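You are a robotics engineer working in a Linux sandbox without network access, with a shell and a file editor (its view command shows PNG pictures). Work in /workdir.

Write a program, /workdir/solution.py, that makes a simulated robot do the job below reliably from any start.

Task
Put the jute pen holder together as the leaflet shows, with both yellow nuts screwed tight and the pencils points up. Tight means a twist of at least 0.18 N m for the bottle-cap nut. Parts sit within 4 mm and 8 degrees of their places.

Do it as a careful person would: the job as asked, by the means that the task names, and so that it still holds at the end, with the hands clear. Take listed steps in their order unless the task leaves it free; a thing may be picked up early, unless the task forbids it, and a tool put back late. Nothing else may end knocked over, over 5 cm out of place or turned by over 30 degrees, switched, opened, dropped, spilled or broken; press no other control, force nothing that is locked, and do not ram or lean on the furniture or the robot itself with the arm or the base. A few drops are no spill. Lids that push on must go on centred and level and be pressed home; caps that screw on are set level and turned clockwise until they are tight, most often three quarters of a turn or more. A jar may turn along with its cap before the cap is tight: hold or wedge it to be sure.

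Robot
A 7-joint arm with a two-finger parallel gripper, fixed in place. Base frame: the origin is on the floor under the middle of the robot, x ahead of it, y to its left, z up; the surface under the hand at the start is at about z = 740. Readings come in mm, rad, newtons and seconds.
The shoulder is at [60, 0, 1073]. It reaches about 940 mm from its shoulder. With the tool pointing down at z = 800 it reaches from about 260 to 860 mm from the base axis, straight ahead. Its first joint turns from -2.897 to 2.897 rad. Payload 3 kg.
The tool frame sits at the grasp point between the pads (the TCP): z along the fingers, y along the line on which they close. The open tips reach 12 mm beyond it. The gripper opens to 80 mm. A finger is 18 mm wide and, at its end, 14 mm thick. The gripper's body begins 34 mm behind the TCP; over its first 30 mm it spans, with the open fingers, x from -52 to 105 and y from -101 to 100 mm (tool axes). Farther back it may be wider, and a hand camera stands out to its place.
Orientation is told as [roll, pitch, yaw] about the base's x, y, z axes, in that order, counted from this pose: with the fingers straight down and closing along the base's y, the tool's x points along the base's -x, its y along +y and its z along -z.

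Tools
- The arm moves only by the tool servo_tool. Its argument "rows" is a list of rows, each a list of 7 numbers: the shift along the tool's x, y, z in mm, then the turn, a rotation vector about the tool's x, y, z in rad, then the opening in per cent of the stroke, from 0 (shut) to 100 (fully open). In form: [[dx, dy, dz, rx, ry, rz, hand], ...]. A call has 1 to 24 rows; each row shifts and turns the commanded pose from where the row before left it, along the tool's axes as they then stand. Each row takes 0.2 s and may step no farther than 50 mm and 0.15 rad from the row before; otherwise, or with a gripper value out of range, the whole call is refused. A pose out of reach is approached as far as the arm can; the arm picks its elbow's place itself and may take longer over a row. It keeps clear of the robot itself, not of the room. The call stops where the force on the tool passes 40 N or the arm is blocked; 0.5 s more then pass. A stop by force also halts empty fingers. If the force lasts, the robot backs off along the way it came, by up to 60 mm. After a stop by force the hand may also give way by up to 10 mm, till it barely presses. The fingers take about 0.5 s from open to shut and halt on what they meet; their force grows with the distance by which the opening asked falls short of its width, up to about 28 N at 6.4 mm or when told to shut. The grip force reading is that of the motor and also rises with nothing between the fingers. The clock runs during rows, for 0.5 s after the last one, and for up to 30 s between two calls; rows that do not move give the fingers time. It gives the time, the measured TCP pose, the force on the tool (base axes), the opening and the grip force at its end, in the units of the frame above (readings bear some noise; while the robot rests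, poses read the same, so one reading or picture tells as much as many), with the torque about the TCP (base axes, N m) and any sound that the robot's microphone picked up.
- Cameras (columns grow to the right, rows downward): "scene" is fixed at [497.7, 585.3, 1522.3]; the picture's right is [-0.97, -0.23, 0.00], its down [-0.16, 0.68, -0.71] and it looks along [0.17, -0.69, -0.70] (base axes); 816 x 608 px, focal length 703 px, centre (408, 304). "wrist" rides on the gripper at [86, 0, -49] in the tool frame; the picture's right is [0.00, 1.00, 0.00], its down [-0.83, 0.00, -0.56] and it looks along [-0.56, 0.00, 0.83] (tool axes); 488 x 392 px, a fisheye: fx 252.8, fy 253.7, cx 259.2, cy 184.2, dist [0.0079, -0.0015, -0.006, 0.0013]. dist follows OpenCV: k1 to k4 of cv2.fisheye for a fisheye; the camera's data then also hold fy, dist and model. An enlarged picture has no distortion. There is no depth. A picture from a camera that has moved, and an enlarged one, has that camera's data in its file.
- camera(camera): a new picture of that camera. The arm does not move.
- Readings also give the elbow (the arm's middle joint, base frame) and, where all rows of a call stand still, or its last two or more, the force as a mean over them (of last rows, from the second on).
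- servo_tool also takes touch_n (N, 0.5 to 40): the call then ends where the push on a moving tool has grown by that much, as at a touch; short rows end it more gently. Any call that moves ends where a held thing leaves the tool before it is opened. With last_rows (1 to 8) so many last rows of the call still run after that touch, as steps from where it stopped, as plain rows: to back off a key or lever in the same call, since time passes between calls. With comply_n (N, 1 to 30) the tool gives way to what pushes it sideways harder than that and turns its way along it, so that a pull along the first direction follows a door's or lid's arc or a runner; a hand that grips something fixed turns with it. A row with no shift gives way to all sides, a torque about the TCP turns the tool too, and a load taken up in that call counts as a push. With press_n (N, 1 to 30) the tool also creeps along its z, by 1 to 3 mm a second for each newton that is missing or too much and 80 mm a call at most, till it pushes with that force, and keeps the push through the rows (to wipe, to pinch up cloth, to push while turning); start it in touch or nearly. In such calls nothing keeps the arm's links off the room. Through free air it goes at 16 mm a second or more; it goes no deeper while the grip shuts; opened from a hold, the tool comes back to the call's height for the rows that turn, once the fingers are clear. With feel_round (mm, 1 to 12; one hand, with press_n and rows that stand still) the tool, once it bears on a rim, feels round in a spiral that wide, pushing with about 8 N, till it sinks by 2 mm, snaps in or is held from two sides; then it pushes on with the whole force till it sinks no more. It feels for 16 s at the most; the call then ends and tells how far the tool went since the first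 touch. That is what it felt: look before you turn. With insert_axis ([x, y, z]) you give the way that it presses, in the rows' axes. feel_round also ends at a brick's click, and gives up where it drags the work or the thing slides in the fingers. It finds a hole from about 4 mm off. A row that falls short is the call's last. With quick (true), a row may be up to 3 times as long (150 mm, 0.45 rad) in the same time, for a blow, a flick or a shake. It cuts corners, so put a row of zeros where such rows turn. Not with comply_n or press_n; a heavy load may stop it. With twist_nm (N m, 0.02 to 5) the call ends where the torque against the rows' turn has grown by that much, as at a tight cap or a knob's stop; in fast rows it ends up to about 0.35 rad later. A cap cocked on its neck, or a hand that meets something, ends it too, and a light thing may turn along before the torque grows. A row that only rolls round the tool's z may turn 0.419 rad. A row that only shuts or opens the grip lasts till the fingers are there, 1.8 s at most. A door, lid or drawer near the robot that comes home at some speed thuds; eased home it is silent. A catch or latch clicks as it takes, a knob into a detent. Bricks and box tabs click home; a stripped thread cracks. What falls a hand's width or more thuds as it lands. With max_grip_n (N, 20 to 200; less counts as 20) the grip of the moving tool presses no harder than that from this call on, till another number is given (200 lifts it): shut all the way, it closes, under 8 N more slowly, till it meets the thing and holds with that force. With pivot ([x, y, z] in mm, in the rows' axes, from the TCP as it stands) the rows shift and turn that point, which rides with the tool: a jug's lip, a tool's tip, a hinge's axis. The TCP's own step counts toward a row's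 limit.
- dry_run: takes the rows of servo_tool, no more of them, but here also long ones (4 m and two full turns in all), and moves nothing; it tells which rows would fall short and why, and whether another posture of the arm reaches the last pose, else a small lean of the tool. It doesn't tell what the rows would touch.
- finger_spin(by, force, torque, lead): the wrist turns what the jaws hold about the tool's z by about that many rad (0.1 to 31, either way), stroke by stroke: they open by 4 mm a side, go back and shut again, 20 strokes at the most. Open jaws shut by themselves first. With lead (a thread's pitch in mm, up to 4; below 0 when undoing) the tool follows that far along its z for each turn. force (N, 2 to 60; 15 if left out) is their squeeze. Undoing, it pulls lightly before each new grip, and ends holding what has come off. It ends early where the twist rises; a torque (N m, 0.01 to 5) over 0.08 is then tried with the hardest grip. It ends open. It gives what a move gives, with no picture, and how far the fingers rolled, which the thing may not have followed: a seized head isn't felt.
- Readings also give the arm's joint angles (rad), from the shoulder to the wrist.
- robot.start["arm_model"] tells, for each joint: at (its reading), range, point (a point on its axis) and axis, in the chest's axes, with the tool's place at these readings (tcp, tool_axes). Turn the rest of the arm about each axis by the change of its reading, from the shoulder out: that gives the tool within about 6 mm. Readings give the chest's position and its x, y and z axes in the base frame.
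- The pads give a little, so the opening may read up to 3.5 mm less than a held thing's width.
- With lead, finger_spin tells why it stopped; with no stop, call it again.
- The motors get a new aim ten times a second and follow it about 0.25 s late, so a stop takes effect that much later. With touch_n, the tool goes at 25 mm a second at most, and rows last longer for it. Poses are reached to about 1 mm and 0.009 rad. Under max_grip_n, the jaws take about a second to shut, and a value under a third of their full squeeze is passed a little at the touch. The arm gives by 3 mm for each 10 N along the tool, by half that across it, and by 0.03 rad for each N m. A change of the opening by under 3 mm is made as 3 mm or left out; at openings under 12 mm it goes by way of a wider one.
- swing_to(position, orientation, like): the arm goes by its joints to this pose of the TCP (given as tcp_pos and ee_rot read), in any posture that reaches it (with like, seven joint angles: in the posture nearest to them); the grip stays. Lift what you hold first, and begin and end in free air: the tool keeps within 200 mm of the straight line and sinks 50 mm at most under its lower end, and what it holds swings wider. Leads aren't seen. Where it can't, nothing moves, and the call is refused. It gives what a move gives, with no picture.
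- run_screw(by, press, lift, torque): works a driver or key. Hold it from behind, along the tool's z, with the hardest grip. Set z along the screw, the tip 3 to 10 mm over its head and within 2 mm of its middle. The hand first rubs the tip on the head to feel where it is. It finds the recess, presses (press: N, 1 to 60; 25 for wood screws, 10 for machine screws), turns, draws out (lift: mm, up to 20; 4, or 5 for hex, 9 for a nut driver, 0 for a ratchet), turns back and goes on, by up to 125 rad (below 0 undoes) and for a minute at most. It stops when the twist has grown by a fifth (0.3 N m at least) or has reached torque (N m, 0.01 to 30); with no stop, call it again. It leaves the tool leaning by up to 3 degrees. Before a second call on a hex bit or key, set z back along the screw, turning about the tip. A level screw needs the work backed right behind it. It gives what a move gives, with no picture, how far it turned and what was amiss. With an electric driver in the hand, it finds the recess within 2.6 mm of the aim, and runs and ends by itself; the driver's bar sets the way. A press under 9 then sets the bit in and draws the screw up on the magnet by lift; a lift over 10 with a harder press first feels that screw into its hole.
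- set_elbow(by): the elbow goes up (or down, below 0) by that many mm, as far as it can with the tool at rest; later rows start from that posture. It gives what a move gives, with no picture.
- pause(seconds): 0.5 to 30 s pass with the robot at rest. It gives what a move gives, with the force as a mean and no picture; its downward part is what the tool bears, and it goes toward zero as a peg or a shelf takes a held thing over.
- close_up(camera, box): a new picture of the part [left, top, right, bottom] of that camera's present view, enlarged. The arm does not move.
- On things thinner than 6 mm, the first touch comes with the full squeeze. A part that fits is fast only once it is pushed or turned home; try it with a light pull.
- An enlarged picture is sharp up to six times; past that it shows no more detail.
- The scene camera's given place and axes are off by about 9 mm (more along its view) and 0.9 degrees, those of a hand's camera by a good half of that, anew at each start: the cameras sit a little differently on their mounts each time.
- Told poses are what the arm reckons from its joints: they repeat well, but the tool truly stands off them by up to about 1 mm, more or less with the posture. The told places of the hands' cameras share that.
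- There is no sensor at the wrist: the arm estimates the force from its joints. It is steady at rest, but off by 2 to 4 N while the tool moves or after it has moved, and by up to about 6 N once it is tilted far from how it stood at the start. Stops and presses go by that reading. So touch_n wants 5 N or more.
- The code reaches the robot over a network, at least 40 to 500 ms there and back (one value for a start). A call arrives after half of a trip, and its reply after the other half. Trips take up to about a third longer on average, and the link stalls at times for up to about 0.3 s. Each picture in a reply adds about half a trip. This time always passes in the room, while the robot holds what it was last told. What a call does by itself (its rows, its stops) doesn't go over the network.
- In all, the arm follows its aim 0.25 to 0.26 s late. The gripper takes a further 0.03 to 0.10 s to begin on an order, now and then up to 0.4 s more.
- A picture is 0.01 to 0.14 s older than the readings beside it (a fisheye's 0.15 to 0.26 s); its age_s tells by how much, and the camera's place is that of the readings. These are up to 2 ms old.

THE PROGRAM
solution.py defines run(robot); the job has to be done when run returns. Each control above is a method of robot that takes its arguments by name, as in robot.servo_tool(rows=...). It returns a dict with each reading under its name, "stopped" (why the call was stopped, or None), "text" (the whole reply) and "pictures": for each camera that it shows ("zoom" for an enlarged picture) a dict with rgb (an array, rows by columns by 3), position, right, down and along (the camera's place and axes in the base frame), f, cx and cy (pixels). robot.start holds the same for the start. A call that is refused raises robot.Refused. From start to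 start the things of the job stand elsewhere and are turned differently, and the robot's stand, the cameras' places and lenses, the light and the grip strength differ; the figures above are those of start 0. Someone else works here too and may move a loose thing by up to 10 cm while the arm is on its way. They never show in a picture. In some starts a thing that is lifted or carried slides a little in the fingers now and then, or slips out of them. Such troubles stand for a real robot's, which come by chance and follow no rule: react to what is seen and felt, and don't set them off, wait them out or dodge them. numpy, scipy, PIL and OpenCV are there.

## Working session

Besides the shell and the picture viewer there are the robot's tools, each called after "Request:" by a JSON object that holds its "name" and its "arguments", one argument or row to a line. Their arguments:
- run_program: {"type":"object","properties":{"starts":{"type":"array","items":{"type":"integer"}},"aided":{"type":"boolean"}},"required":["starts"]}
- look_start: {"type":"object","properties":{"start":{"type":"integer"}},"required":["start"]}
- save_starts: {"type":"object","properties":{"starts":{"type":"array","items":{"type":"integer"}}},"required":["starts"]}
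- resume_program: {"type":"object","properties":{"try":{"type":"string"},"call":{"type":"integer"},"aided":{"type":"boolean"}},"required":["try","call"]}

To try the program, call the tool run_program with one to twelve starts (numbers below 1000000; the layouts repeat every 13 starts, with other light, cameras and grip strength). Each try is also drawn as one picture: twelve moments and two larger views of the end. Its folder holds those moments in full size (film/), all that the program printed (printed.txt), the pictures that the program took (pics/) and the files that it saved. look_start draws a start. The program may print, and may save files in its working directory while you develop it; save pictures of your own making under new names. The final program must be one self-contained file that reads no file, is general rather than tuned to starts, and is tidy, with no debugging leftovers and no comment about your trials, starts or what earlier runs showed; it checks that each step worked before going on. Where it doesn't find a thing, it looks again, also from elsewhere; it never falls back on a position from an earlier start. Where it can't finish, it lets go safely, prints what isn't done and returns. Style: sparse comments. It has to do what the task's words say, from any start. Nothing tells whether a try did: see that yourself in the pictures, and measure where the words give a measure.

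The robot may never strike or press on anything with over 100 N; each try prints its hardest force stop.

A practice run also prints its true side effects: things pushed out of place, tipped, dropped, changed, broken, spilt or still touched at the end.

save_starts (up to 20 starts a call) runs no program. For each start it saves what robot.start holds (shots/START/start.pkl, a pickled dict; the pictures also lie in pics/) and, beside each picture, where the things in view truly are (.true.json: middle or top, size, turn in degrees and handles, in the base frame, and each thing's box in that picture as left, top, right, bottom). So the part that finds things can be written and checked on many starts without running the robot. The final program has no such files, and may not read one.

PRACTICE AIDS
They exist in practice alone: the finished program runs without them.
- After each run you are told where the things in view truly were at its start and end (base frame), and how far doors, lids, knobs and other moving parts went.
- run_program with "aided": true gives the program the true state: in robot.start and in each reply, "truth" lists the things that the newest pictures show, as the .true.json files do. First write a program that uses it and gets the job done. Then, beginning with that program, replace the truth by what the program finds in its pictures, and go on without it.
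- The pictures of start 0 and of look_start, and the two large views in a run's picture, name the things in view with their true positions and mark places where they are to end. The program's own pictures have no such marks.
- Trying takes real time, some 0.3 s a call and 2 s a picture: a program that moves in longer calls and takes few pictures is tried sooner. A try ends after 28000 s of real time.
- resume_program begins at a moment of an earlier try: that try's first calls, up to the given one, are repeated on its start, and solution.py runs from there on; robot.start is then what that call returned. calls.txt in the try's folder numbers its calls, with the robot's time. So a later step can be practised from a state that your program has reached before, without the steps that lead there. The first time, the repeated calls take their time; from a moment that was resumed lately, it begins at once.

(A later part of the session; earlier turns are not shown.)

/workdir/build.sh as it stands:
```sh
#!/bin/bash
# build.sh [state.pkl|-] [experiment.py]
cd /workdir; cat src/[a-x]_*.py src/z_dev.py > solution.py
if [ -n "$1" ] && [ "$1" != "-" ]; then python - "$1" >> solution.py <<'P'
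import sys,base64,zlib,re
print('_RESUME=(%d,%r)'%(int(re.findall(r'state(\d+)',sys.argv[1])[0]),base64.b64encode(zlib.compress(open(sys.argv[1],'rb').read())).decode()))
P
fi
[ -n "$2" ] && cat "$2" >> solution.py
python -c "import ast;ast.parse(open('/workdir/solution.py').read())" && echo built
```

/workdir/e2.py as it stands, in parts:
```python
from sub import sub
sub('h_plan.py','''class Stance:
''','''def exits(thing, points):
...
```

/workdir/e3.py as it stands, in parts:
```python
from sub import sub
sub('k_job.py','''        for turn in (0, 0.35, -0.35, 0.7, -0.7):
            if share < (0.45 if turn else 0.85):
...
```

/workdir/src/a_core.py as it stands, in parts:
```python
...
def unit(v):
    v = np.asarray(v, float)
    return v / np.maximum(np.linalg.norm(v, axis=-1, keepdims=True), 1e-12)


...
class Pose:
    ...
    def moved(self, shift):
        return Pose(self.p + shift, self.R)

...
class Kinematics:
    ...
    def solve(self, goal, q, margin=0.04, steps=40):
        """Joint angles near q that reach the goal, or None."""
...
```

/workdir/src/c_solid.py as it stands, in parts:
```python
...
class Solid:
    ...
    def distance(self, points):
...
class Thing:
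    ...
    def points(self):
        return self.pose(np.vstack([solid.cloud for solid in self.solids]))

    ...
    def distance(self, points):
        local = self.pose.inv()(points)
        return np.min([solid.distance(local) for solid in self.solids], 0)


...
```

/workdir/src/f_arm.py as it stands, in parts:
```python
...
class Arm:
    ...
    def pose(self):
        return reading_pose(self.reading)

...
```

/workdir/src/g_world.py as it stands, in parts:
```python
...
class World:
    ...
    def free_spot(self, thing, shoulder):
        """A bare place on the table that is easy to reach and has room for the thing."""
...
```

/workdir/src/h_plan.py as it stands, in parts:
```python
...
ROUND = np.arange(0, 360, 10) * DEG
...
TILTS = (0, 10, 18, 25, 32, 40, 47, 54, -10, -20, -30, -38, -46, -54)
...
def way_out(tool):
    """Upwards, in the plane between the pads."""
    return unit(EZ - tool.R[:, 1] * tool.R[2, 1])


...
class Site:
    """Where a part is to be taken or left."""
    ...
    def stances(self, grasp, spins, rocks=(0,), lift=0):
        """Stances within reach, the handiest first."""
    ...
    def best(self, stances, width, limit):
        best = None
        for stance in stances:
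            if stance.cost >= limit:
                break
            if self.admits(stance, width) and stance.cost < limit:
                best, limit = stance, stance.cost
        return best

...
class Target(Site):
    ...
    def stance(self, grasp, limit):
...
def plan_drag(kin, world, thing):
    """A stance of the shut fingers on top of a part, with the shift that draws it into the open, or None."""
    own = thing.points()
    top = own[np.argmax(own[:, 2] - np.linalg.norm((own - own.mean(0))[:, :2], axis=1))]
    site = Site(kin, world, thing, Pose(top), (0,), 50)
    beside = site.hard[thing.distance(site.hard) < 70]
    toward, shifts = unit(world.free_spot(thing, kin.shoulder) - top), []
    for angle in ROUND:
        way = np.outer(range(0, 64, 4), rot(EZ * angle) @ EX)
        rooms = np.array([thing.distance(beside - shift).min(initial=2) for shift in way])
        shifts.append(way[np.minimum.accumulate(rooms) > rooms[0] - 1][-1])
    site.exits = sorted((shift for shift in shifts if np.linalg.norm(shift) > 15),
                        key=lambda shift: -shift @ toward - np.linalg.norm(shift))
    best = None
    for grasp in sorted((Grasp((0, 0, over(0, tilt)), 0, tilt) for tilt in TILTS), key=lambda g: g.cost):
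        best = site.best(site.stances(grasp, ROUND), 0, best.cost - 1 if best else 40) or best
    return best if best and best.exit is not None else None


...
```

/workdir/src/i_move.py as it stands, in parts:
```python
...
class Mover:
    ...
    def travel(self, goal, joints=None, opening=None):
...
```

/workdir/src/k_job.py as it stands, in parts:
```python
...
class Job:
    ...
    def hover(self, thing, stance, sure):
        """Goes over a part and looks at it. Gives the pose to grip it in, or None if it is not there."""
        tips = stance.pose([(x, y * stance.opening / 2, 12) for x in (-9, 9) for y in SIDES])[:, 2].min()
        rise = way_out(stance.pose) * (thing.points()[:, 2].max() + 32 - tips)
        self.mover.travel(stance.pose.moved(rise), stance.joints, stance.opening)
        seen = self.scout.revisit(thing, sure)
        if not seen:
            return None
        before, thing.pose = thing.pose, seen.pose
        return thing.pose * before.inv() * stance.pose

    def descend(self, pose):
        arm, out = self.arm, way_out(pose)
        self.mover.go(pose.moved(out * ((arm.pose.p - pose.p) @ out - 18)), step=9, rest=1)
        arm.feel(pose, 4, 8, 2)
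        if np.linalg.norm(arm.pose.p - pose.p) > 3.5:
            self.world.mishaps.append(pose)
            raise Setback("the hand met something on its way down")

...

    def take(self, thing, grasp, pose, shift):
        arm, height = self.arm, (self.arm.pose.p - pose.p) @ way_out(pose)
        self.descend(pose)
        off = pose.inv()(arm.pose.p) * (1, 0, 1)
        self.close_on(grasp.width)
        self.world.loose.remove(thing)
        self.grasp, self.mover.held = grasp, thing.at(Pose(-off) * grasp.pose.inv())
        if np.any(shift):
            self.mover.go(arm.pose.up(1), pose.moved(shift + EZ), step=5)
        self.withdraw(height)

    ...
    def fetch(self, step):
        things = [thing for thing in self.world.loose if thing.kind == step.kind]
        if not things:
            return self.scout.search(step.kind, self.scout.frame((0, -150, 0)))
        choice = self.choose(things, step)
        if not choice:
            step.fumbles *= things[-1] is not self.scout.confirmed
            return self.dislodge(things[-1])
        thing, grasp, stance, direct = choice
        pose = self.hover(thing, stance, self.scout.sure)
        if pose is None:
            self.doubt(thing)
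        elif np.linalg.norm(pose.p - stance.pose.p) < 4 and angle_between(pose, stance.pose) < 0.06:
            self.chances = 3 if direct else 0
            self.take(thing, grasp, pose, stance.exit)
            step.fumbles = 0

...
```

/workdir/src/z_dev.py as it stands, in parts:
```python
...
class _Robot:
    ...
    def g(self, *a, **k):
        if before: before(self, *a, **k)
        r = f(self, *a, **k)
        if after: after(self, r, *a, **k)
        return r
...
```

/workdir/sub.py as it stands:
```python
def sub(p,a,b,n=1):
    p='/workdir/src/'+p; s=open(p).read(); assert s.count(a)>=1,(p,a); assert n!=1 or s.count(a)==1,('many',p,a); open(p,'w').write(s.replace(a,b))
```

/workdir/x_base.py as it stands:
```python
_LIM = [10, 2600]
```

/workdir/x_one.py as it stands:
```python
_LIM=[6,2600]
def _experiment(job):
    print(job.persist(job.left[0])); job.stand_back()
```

View /workdir/v/a.png

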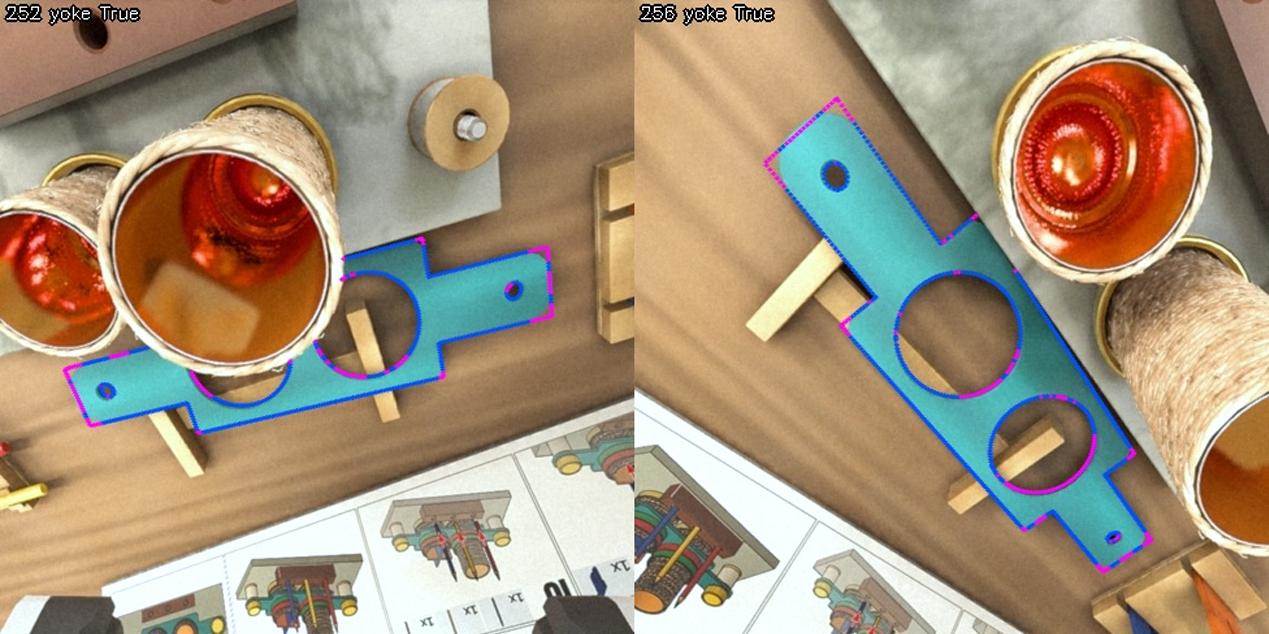

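```bash
cd /workdir && python - <<'E'
from sub import sub
sub('k_job.py','''        rise = way_out(stance.pose) * (thing.points()[:, 2].max() + 32 - tips)
        self.mover.travel(stance.pose.moved(rise), stance.joints, stance.opening)
''','''        for gap in (32, 26, 20, 14):
            above = stance.pose.moved(way_out(stance.pose) * (thing.points()[:, 2].max() + gap - tips))
            if self.arm.kin.solve(above, stance.joints) is not None:
                break
        self.mover.travel(above, stance.joints, stance.opening)
''')
sub('k_job.py','''            self.take(thing, grasp, pose, stance.exit)
''','''            self.take(thing, grasp, pose, 3 * (step.fumbles > 1), stance.exit)
''')
sub('k_job.py','''    def take(self, thing, grasp, pose, shift):
        arm, height = self.arm, (self.arm.pose.p - pose.p) @ way_out(pose)
        self.descend(pose)
''','''    def take(self, thing, grasp, pose, deeper, shift):
        arm, height = self.arm, (self.arm.pose.p - pose.p) @ way_out(pose)
        self.descend(pose.moved(-way_out(pose) * deeper))
''')
sub('h_plan.py','''    top = own[np.argmax(own[:, 2] - np.linalg.norm((own - own.mean(0))[:, :2], axis=1))]
    site = Site(kin, world, thing, Pose(top), (0,), 50)
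    beside = site.hard[thing.distance(site.hard) < 70]
    toward, shifts = unit(world.free_spot(thing, kin.shoulder) - top), []
''','''    centre, (spreads, axes) = own.mean(0), np.linalg.eigh(np.cov(own.T))
    site = Site(kin, world, thing, Pose(centre), (0,), 50)
    beside = site.hard[thing.distance(site.hard) < 70]
    toward, shifts = unit(world.free_spot(thing, kin.shoulder) - centre), []
''')
sub('h_plan.py','''    best = None
    for grasp in sorted((Grasp((0, 0, over(0, tilt)), 0, tilt) for tilt in TILTS), key=lambda g: g.cost):
        best = site.best(site.stances(grasp, ROUND), 0, best.cost - 1 if best else 40) or best
    return best if best and best.exit is not None else None
''','''    for aim in centre + np.outer((0, -1.5, 1.5), axes[:, 2] * np.sqrt(spreads[2])):
        site.pose, best = Pose(own[np.argmax(own[:, 2] - np.linalg.norm((own - aim)[:, :2], axis=1))]), None
        for grasp in sorted((Grasp((0, 0, over(0, tilt)), 0, tilt) for tilt in TILTS), key=lambda g: g.cost):
            best = site.best(site.stances(grasp, ROUND), 0, best.cost - 1 if best else 40) or best
        if best and best.exit is not None:
            return best
    return None
''')
E
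sed -i 's/_LIM=\[6,2600\]/_LIM=[12,2600]/' x_one.py; ./build.sh runs/043_start108/state0199.pkl x_one.py
```

```text
built
```

Request:
{"name": "resume_program", "arguments": {
  "try": "043_start108",
  "call": 199,
  "aided": true
}}

```text
start 108: the program ran to its end; ended at 1705 s after 551 calls; force stops 0; side effects: none; picture: runs/046_start108/film.png
truly, at the start (base frame, mm): marble pen holder base middle [488.0, 563.0, 773.0], turned -55.0 degrees; tall twine-wound can middle [261.0, 650.0, 798.0], turned -169.0 degrees; short twine-wound can middle [348.0, 542.0, 775.0], turned -25.0 degrees; white cotton reel middle [283.0, 441.0, 757.0], turned 63.0 degrees; white cotton reel middle [341.0, 744.0, 757.0], turned -2.0 degrees; plywood yoke middle [588.0, 630.0, 758.0], turned -52.0 degrees; red bangle middle [372.0, 332.0, 746.0], turned -95.0 degrees; green bangle middle [455.0, 266.0, 746.0], turned -116.0 degrees; green bangle middle [589.0, 413.0, 746.0], turned 35.0 degrees; red bangle middle [628.0, 328.0, 746.0], turned -116.0 degrees; orange divider middle [432.0, 769.0, 772.0], turned -52.0 degrees; blue divider middle [467.0, 796.0, 772.0], turned -52.0 degrees; red colouring pencil middle [704.0, 442.0, 758.0], turned -142.0 degrees; yellow colouring pencil middle [731.0, 463.0, 758.0], turned 38.0 degrees; blue colouring pencil middle [674.0, 419.0, 758.0], turned 38.0 degrees; bottle-cap nut middle [185.0, 744.0, 747.0], turned -125.0 degrees
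truly, at the end (base frame, mm): marble pen holder base middle [478.0, 559.0, 773.0], turned -59.0 degrees; tall twine-wound can middle [474.0, 594.0, 816.0], turned 169.0 degrees; short twine-wound can middle [508.0, 538.0, 793.0], turned -32.0 degrees; white cotton reel middle [545.0, 477.0, 775.0], turned -16.0 degrees; plywood yoke middle [551.0, 622.0, 754.0], turned -65.0 degrees; red bangle middle [372.0, 332.0, 746.0], turned -95.0 degrees; green bangle middle [455.0, 266.0, 746.0], turned -116.0 degrees; green bangle middle [589.0, 413.0, 746.0], turned 35.0 degrees; red bangle middle [628.0, 328.0, 746.0], turned -116.0 degrees; orange divider middle [240.0, 572.0, 768.0], turned 50.0 degrees; blue divider middle [467.0, 796.0, 772.0], turned -52.0 degrees; red colouring pencil middle [704.0, 442.0, 758.0], turned -142.0 degrees; yellow colouring pencil middle [731.0, 463.0, 758.0], turned 38.0 degrees; blue colouring pencil middle [565.0, 203.0, 744.0], turned 91.0 degrees; bottle-cap nut middle [185.0, 744.0, 747.0], turned -125.0 degrees; bottle-cap nut middle [415.0, 457.0, 747.0], turned 166.0 degrees
Trying to fit the yoke: the grip missed.
Trying to fit the yoke: the grip missed.
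Trying to fit the yoke: the grip missed.
Trying to fit the yoke: the yoke slipped out.
Trying to fit the yoke: the grip missed.
Trying to fit the yoke: the grip missed.
Trying to fit the yoke: the yoke cannot be gripped where it is.
False
calls 750 clock 1704.6 left 18 setbacks 7
```

```bash
cd /workdir && grep -n -v "fit \|      move\|      grip\|truth err\|STATE\|candidates" runs/046_start108/log.txt | cut -c1-150 | head -50; ./build.sh runs/043_start106/state0745.pkl x_one.py
```

```text
3:[ 199    0.0]   planning rough=True True 1.5s
4:[ 199    0.0]   plan STOPOVER c6.2+10.8 w32 at [115.   0.   8.] tilt -34 pick hd -6 roll -15 op 46 rm 2.7 slack 8
11:[ 208  361.8] !!! SETBACK the grip missed
15:[ 209  365.7]   planning rough=True True 1.4s
16:[ 209  365.7]   plan STOPOVER c6.2+11.1 w32 at [115.   0.   8.] tilt -34 pick hd -7 roll -15 op 46 rm 2.1 slack 9
21:[ 211  369.0]   planning rough=True True 1.5s
22:[ 211  369.0]   plan STOPOVER c6.2+13.0 w32 at [115.   0.   8.] tilt -34 pick hd -9 roll -15 op 46 rm 1.2 slack 15
29:[ 218  382.9] !!! SETBACK the grip missed
33:[ 219  386.7]   planning rough=True True 1.5s
34:[ 219  386.7]   blockers ['blue pencil']
35:[ 219  386.7]   plan STOPOVER c1.0+0.4 w7 at [-3.  0. 72.] tilt 54 pick hd 3 roll 12 op 21 rm 3.3 slack 64
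47:[ 229  405.3]   taken width 6.5
50:[ 230  405.3]   put seat [ 302.78 -193.25    4.  ] c4.1 hd 56 op 15 rm 12.0 lift 8
55:[ 238  417.8]   lowered foot 13.7 F [-0.3, -2.2, -0.5]
59:[ 241  422.2]   planning rough=True True 1.9s
60:[ 241  422.2]   plan STOPOVER c9.0+10.6 w32 at [110.   0.  14.] tilt -34 pick hd -9 roll -15 op 46 rm 4.4 slack 16
65:[ 246  431.3]   planning rough=True True 1.8s
66:[ 246  431.3]   plan STOPOVER c8.1+9.4 w32 at [107.   0.  13.] tilt 17 pick hd 175 roll 1 op 46 rm 0.8 slack 41
73:[ 256  452.0] !!! SETBACK the grip missed
77:[ 257  456.9]   planning rough=True True 1.8s
78:[ 257  456.9]   plan STOPOVER c8.1+8.5 w32 at [107.   0.  13.] tilt 17 pick hd 175 roll 1 op 46 rm 0.9 slack 41
90:[ 259  460.9]   SEARCH yoke [550.86 641.25 757.3 ]
120:[ 274  491.1]   CONFIRM True yoke [538.2 635.8 756. ] tilt 18 TRUTH [([538.0, 636.0, 754.0], -59.0, 161)]
121:[ 274  491.1]   traced False
124:[ 274  491.1]   planning rough=True True 1.2s
125:[ 274  491.1]   blockers ['orange divider']
126:[ 274  491.1]   plan STOPOVER c1.0+0.8 w50 at [ 0.  0. 51.] tilt 32 pick hd 93 roll 0 op 64 rm 12.0 slack 27
131:[ 283  517.0]   taken width 49.4
134:[ 284  517.0]   put seat [-146.38 -199.49    0.5 ] c0.3 hd -165 op 58 rm 12.0 lift 0
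139:[ 292  532.5]   lowered foot 0.0 F [-1.8, -0.1, -0.5]
143:[ 295  536.5]   planning rough=True True 1.6s
144:[ 295  536.5]   plan STOPOVER c5.1+4.8 w32 at [112.   0.   9.] tilt -0 pick hd 176 roll -18 op 46 rm 4.8 slack 5
161:[ 305  555.0]   stopped: stopped in row 2: the held thing left the tool; the commanded pose is now the measured one F [0.6, -0.7, 1.1] T [0.03, 0.
165:[ 307  557.3] !!! SETBACK the yoke slipped out
170:[ 309  562.0]   SEARCH yoke [528.33 630.55 793.02]
199:[ 323  586.6]   CONFIRM True yoke [542.1 639.8 755.7] tilt 14 TRUTH [([542.0, 640.0, 753.0], -60.0, 166)]
200:[ 323  586.6]   traced False
203:[ 323  586.6]   planning rough=True True 1.5s
204:[ 323  586.6]   plan STOPOVER c8.1+11.3 w32 at [107.   0.  13.] tilt 17 pick hd 176 roll 1 op 46 rm 0.1 slack 47
211:[ 332  608.9] !!! SETBACK the grip missed
215:[ 333  613.9]   planning rough=True True 1.6s
216:[ 333  613.9]   plan STOPOVER c8.1+10.0 w32 at [107.   0.  13.] tilt 17 pick hd 176 roll 1 op 46 rm 0.9 slack 47
228:[ 335  617.5]   SEARCH yoke [543.16 639.   756.1 ]
257:[ 350  645.3]   CONFIRM True yoke [549.8 643.9 755. ] tilt 12 TRUTH [([549.0, 644.0, 751.0], -70.0, 165)]
258:[ 350  645.3]   traced False
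261:[ 350  645.3]   planning rough=True True 1.3s
262:[ 350  645.3]   blockers []
266:[ 358  676.2]   DRAGGED yoke
267:[ 358  676.2]   SEARCH yoke [549.79 643.94 755.03]
298:[ 373  702.2]   CONFIRM True yoke [553.1 624.1 755.9] tilt 6 TRUTH [([552.0, 624.0, 754.0], -67.0, 175)]
built
```

Request:
{"name": "resume_program", "arguments": {
  "try": "043_start106",
  "call": 745,
  "aided": true
}}

```text
start 106: the program ran to its end; ended at 1445 s after 142 calls; force stops 0; side effects: none; picture: runs/047_start106/film.png
truly, at the start (base frame, mm): marble pen holder base middle [613.0, 289.0, 773.0], turned -101.0 degrees; tall twine-wound can middle [614.0, 502.0, 798.0], turned -72.0 degrees; short twine-wound can middle [371.0, 407.0, 775.0], turned 125.0 degrees; white cotton reel middle [592.0, 582.0, 757.0], turned -76.0 degrees; white cotton reel middle [758.0, 528.0, 757.0], turned 46.0 degrees; plywood yoke middle [729.0, 244.0, 758.0], turned -95.0 degrees; red bangle middle [524.0, -23.0, 746.0], turned -152.0 degrees; green bangle middle [406.0, -7.0, 746.0], turned -159.0 degrees; green bangle middle [404.0, 96.0, 746.0], turned 97.0 degrees; red bangle middle [535.0, 75.0, 746.0], turned 17.0 degrees; orange divider middle [711.0, 451.0, 772.0], turned -95.0 degrees; blue divider middle [755.0, 447.0, 772.0], turned -95.0 degrees; red colouring pencil middle [685.0, 27.0, 758.0], turned 175.0 degrees; yellow colouring pencil middle [720.0, 24.0, 758.0], turned -5.0 degrees; blue colouring pencil middle [648.0, 31.0, 758.0], turned -5.0 degrees; bottle-cap nut middle [479.0, 209.0, 747.0], turned -11.0 degrees
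truly, at the end (base frame, mm): marble pen holder base middle [612.0, 289.0, 773.0], turned -101.0 degrees; tall twine-wound can middle [635.0, 318.0, 816.0], turned -84.0 degrees; short twine-wound can middle [622.0, 254.0, 793.0], turned 105.0 degrees; white cotton reel middle [649.0, 390.0, 775.0], turned 174.0 degrees; white cotton reel middle [607.0, 183.0, 775.0], turned 9.0 degrees; plywood yoke middle [628.0, 286.0, 794.0], turned -102.0 degrees; red bangle middle [620.0, 255.0, 815.0], turned 167.0 degrees; green bangle middle [623.0, 253.0, 803.0], turned 140.0 degrees; green bangle middle [635.0, 319.0, 815.0], turned 106.0 degrees; red bangle middle [636.0, 318.0, 803.0], turned 48.0 degrees; orange divider middle [623.0, 254.0, 816.0], turned -101.0 degrees; blue divider middle [755.0, 447.0, 772.0], turned -95.0 degrees; red colouring pencil middle [685.0, 27.0, 758.0], turned 175.0 degrees; yellow colouring pencil middle [720.0, 24.0, 758.0], turned -5.0 degrees; blue colouring pencil middle [648.0, 31.0, 758.0], turned -5.0 degrees; bottle-cap nut middle [607.0, 183.0, 804.0], turned -28.0 degrees
True
calls 887 clock 1445.4 left 9 setbacks 0
```

```bash
cd /workdir && grep -n -v "fit \|      move\|      grip\|truth err\|STATE\|candidates\|traced\|SEARCH\|SWING" runs/046_start108/log.txt | cut -c1-150 | sed -n 43,80p; sed -n 143,166p runs/046_start108/log.txt | cut -c1-150
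```

```text
298:[ 373  702.2]   CONFIRM True yoke [553.1 624.1 755.9] tilt 6 TRUTH [([552.0, 624.0, 754.0], -67.0, 175)]
302:[ 373  702.2]   planning rough=True False 1.4s
303:[ 373  702.2]   planning rough=True False 1.4s
304:[ 373  702.2]   planning rough=True False 1.3s
305:[ 373  702.2]   blockers []
309:[ 381  736.1]   DRAGGED yoke
341:[ 396  768.1]   CONFIRM True yoke [554.  625.6 754.7] tilt 10 TRUTH [([553.0, 626.0, 752.0], -68.0, 169)]
345:[ 396  768.1]   planning rough=True False 1.4s
346:[ 396  768.1]   planning rough=True False 1.4s
347:[ 396  768.1]   planning rough=True False 1.3s
348:[ 396  768.1]   blockers []
352:[ 405  800.9]   DRAGGED yoke
383:[ 420  831.4]   CONFIRM True yoke [552.3 627.9 755.3] tilt 9 TRUTH [([552.0, 628.0, 752.0], -69.0, 169)]
387:[ 420  831.4]   planning rough=True False 1.4s
388:[ 420  831.4]   planning rough=True False 1.4s
389:[ 420  831.4]   planning rough=True False 1.4s
390:[ 420  831.4]   blockers []
394:[ 428  864.9]   DRAGGED yoke
423:[ 443  894.0]   CONFIRM True yoke [556.5 628.5 755.4] tilt 12 TRUTH [([556.0, 629.0, 752.0], -71.0, 169)]
427:[ 443  894.0]   planning rough=True False 1.2s
428:[ 443  894.0]   planning rough=True False 1.3s
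429:[ 443  894.0]   planning rough=True False 1.3s
430:[ 443  894.0]   blockers []
434:[ 451  928.5]   DRAGGED yoke
467:[ 466  954.5]   CONFIRM True yoke [551.7 622.5 756.8] tilt 6 TRUTH [([551.0, 623.0, 754.0], -65.0, 174)]
471:[ 466  954.5]   planning rough=True False 1.4s
472:[ 466  954.5]   planning rough=True False 1.4s
473:[ 466  954.5]   planning rough=True False 1.4s
474:[ 466  954.5]   blockers []
478:[ 474  988.9]   DRAGGED yoke
509:[ 489 1015.3]   CONFIRM True yoke [551.7 622.3 756.4] tilt 6 TRUTH [([551.0, 623.0, 754.0], -65.0, 174)]
513:[ 489 1015.3]   planning rough=True False 1.4s
514:[ 489 1015.3]   planning rough=True False 1.4s
515:[ 489 1015.3]   planning rough=True False 1.4s
516:[ 489 1015.3]   blockers []
520:[ 497 1049.2]   DRAGGED yoke
552:[ 512 1075.0]   CONFIRM True yoke [551.9 622.4 756.8] tilt 6 TRUTH [([551.0, 623.0, 754.0], -65.0, 174)]
556:[ 512 1075.0]   planning rough=True False 1.4s
[ 295  536.5]   planning rough=True True 1.6s
[ 295  536.5]   plan STOPOVER c5.1+4.8 w32 at [112.   0.   9.] tilt -0 pick hd 176 roll -18 op 46 rm 4.8 slack 5
[ 300  545.3]     fit yoke           sh 0.73 d [ 0.33 -0.31 -0.79] deg [-0.  -0.   0.1] 0.1s
[ 300  545.3]         truth err [ 0.54 -0.56  1.24] tilt 161 mine 18.3
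[ 300  545.3]     fit yoke           sh 0.38 d [-13.51 -11.06  -0.72] deg [-0.  -0.   0.1] 0.1s
[ 300  545.3]         truth err [  6.69 -11.31   1.31] tilt 161 mine 18.3
[ 300  545.3]     fit yoke           sh 0.64 d [-10.2  -17.14  -0.54] deg [-0. -0.  0.] 0.1s
[ 300  545.3]         truth err [ 0.   -0.07  1.49] tilt 161 mine 18.3
[ 300  545.3]     fit yoke           sh 0.28 d [ 3.64 -6.58 -0.55] deg [-0.  -0.   0.1] 0.1s
[ 300  545.3]         truth err [-6.15 10.49  1.48] tilt 161 mine 18.3
[ 300  545.3]     fit yoke           sh 0.28 d [13.84 10.39 -0.53] deg [-0.  -0.   0.1] 0.1s
[ 300  545.3]         truth err [-5.96 10.14  1.5 ] tilt 161 mine 18.3
[ 300  545.3]     fit yoke           sh 0.72 d [10.14 16.28 -0.21] deg [-0.  -0.  -0.1] 0.1s
[ 300  545.3]         truth err [ 0.35 -1.28  1.82] tilt 161 mine 18.3
[ 300  545.3]     fit yoke           sh 0.41 d [-6.72 11.83 -0.73] deg [-0.  -0.   0.1] 0.1s
[ 300  545.3]         truth err [ 3.49 -5.74  1.3 ] tilt 161 mine 18.3
[ 302  551.3]       move ok err [-0.68 -0.16  0.54] mrad [ 1. -1.  7.] F [0.3, -1.2, 0.2] touch
[ 303  552.6]       grip (18,) -> 31.6 24.0 F [1.2, -1.2, 0.5]
[ 305  555.0]   stopped: stopped in row 2: the held thing left the tool; the commanded pose is now the measured one F [0.6, -0.7, 1.1] T [0.03, 0.02, 
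[ 306  556.1]       grip (18.0,) -> 18.6 0.0 F [0.0, -0.9, 1.5]
[ 306  556.1]       move STOP err [  3.69   2.96 -14.35] mrad [2. 1. 0.] F [0.0, -0.9, 1.5] 
[ 307  557.3]       grip (18.0,) -> 18.6 0.2 F [0.2, -0.9, 1.6]
[ 307  557.3] !!! SETBACK the yoke slipped out
[ 308  558.7]       grip (40,) -> 40.5 0.2 F [0.0, -1.0, 1.6]
```

```bash
cd /workdir && echo '_LIM = [10, 3000]' > x_base.py && ./build.sh - x_base.py && cat an.py
```

```text
built
import sys,re
import numpy as np
num=lambda s:np.array([float(x) for x in re.findall(r'-?\d+\.?\d*',s)])
for r in sys.argv[1:]:
    print('#####',r); out=''; last=None; best={}
    def flush():
        global out,best
        for (c,k),(sh,e) in best.items(): out+=f' {k[:1] if k!=kind else ""}{int(sh*100)}'+(f'(e{e:.1f})' if e>1.6 else '')
        best={}
    for l in open(f'runs/{r}/log.txt'):
        if not l.startswith('['): continue
        c=int(l[1:5]); b=l[14:].strip()
        if b.startswith('fit '):
            k=b[4:].split(' sh ')[0].strip(); sh=float(b.split(' sh ')[1][:4])
            if best and c!=list(best)[0][0]: flush()
            last=(c,k) if sh>best.get((c,k),(-1,))[0]+(0.1 if (c,k) in best else 0) else None
            if last: best[last]=(sh,0)
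            continue
        if b.startswith('truth err'):
            if last: e=np.linalg.norm(num(b.split('tilt')[0])); best[last]=(best[last][0],min(e,best[last][1] or 99))
            continue
        flush()
        if '=== STEP' in b: print(out); kind=b.split(' the ')[1].split(' [')[0]; out=f'{c:4d} {"TIGHTEN" if "tighten" in b else kind:14s}'
        elif b.startswith('plan '): out+=' '+re.sub(r' w\d+ at.*tilt (\S+) pick.*rm (\S+) slack',r' t\1 rm\2 sl',b[5:])+':'
        elif b.startswith('put'): out+=' |put '+re.sub(r'.*\] (c\S+) .* rm (\S+) lift ',r'\1 rm\2 l',b)+':'
        elif b.startswith('move STOP') and 'touch' in b: out+=f' STOP{num(b)[2]:.0f}'
        elif b.startswith('passed'): out+=' >'
        elif b.startswith('lowered'): out+=' low'+b.split()[2]
        elif b.startswith('traced'): out+=' '+b.split()[1]
        elif b.startswith('STATE surveyed'): out=out[:19]
        elif b.startswith('twist'): out+=' '+b[6:]
        elif any(k in b for k in ('SETBACK','SEARCH','SOUND','stopped:','tight after','sideways','blockers','CONFIRM','planning','FORCED','touch error')): out+=' <'+b[:130 if 'CONFIRM' in b else 70]+'>'
    flush(); print(out)
```

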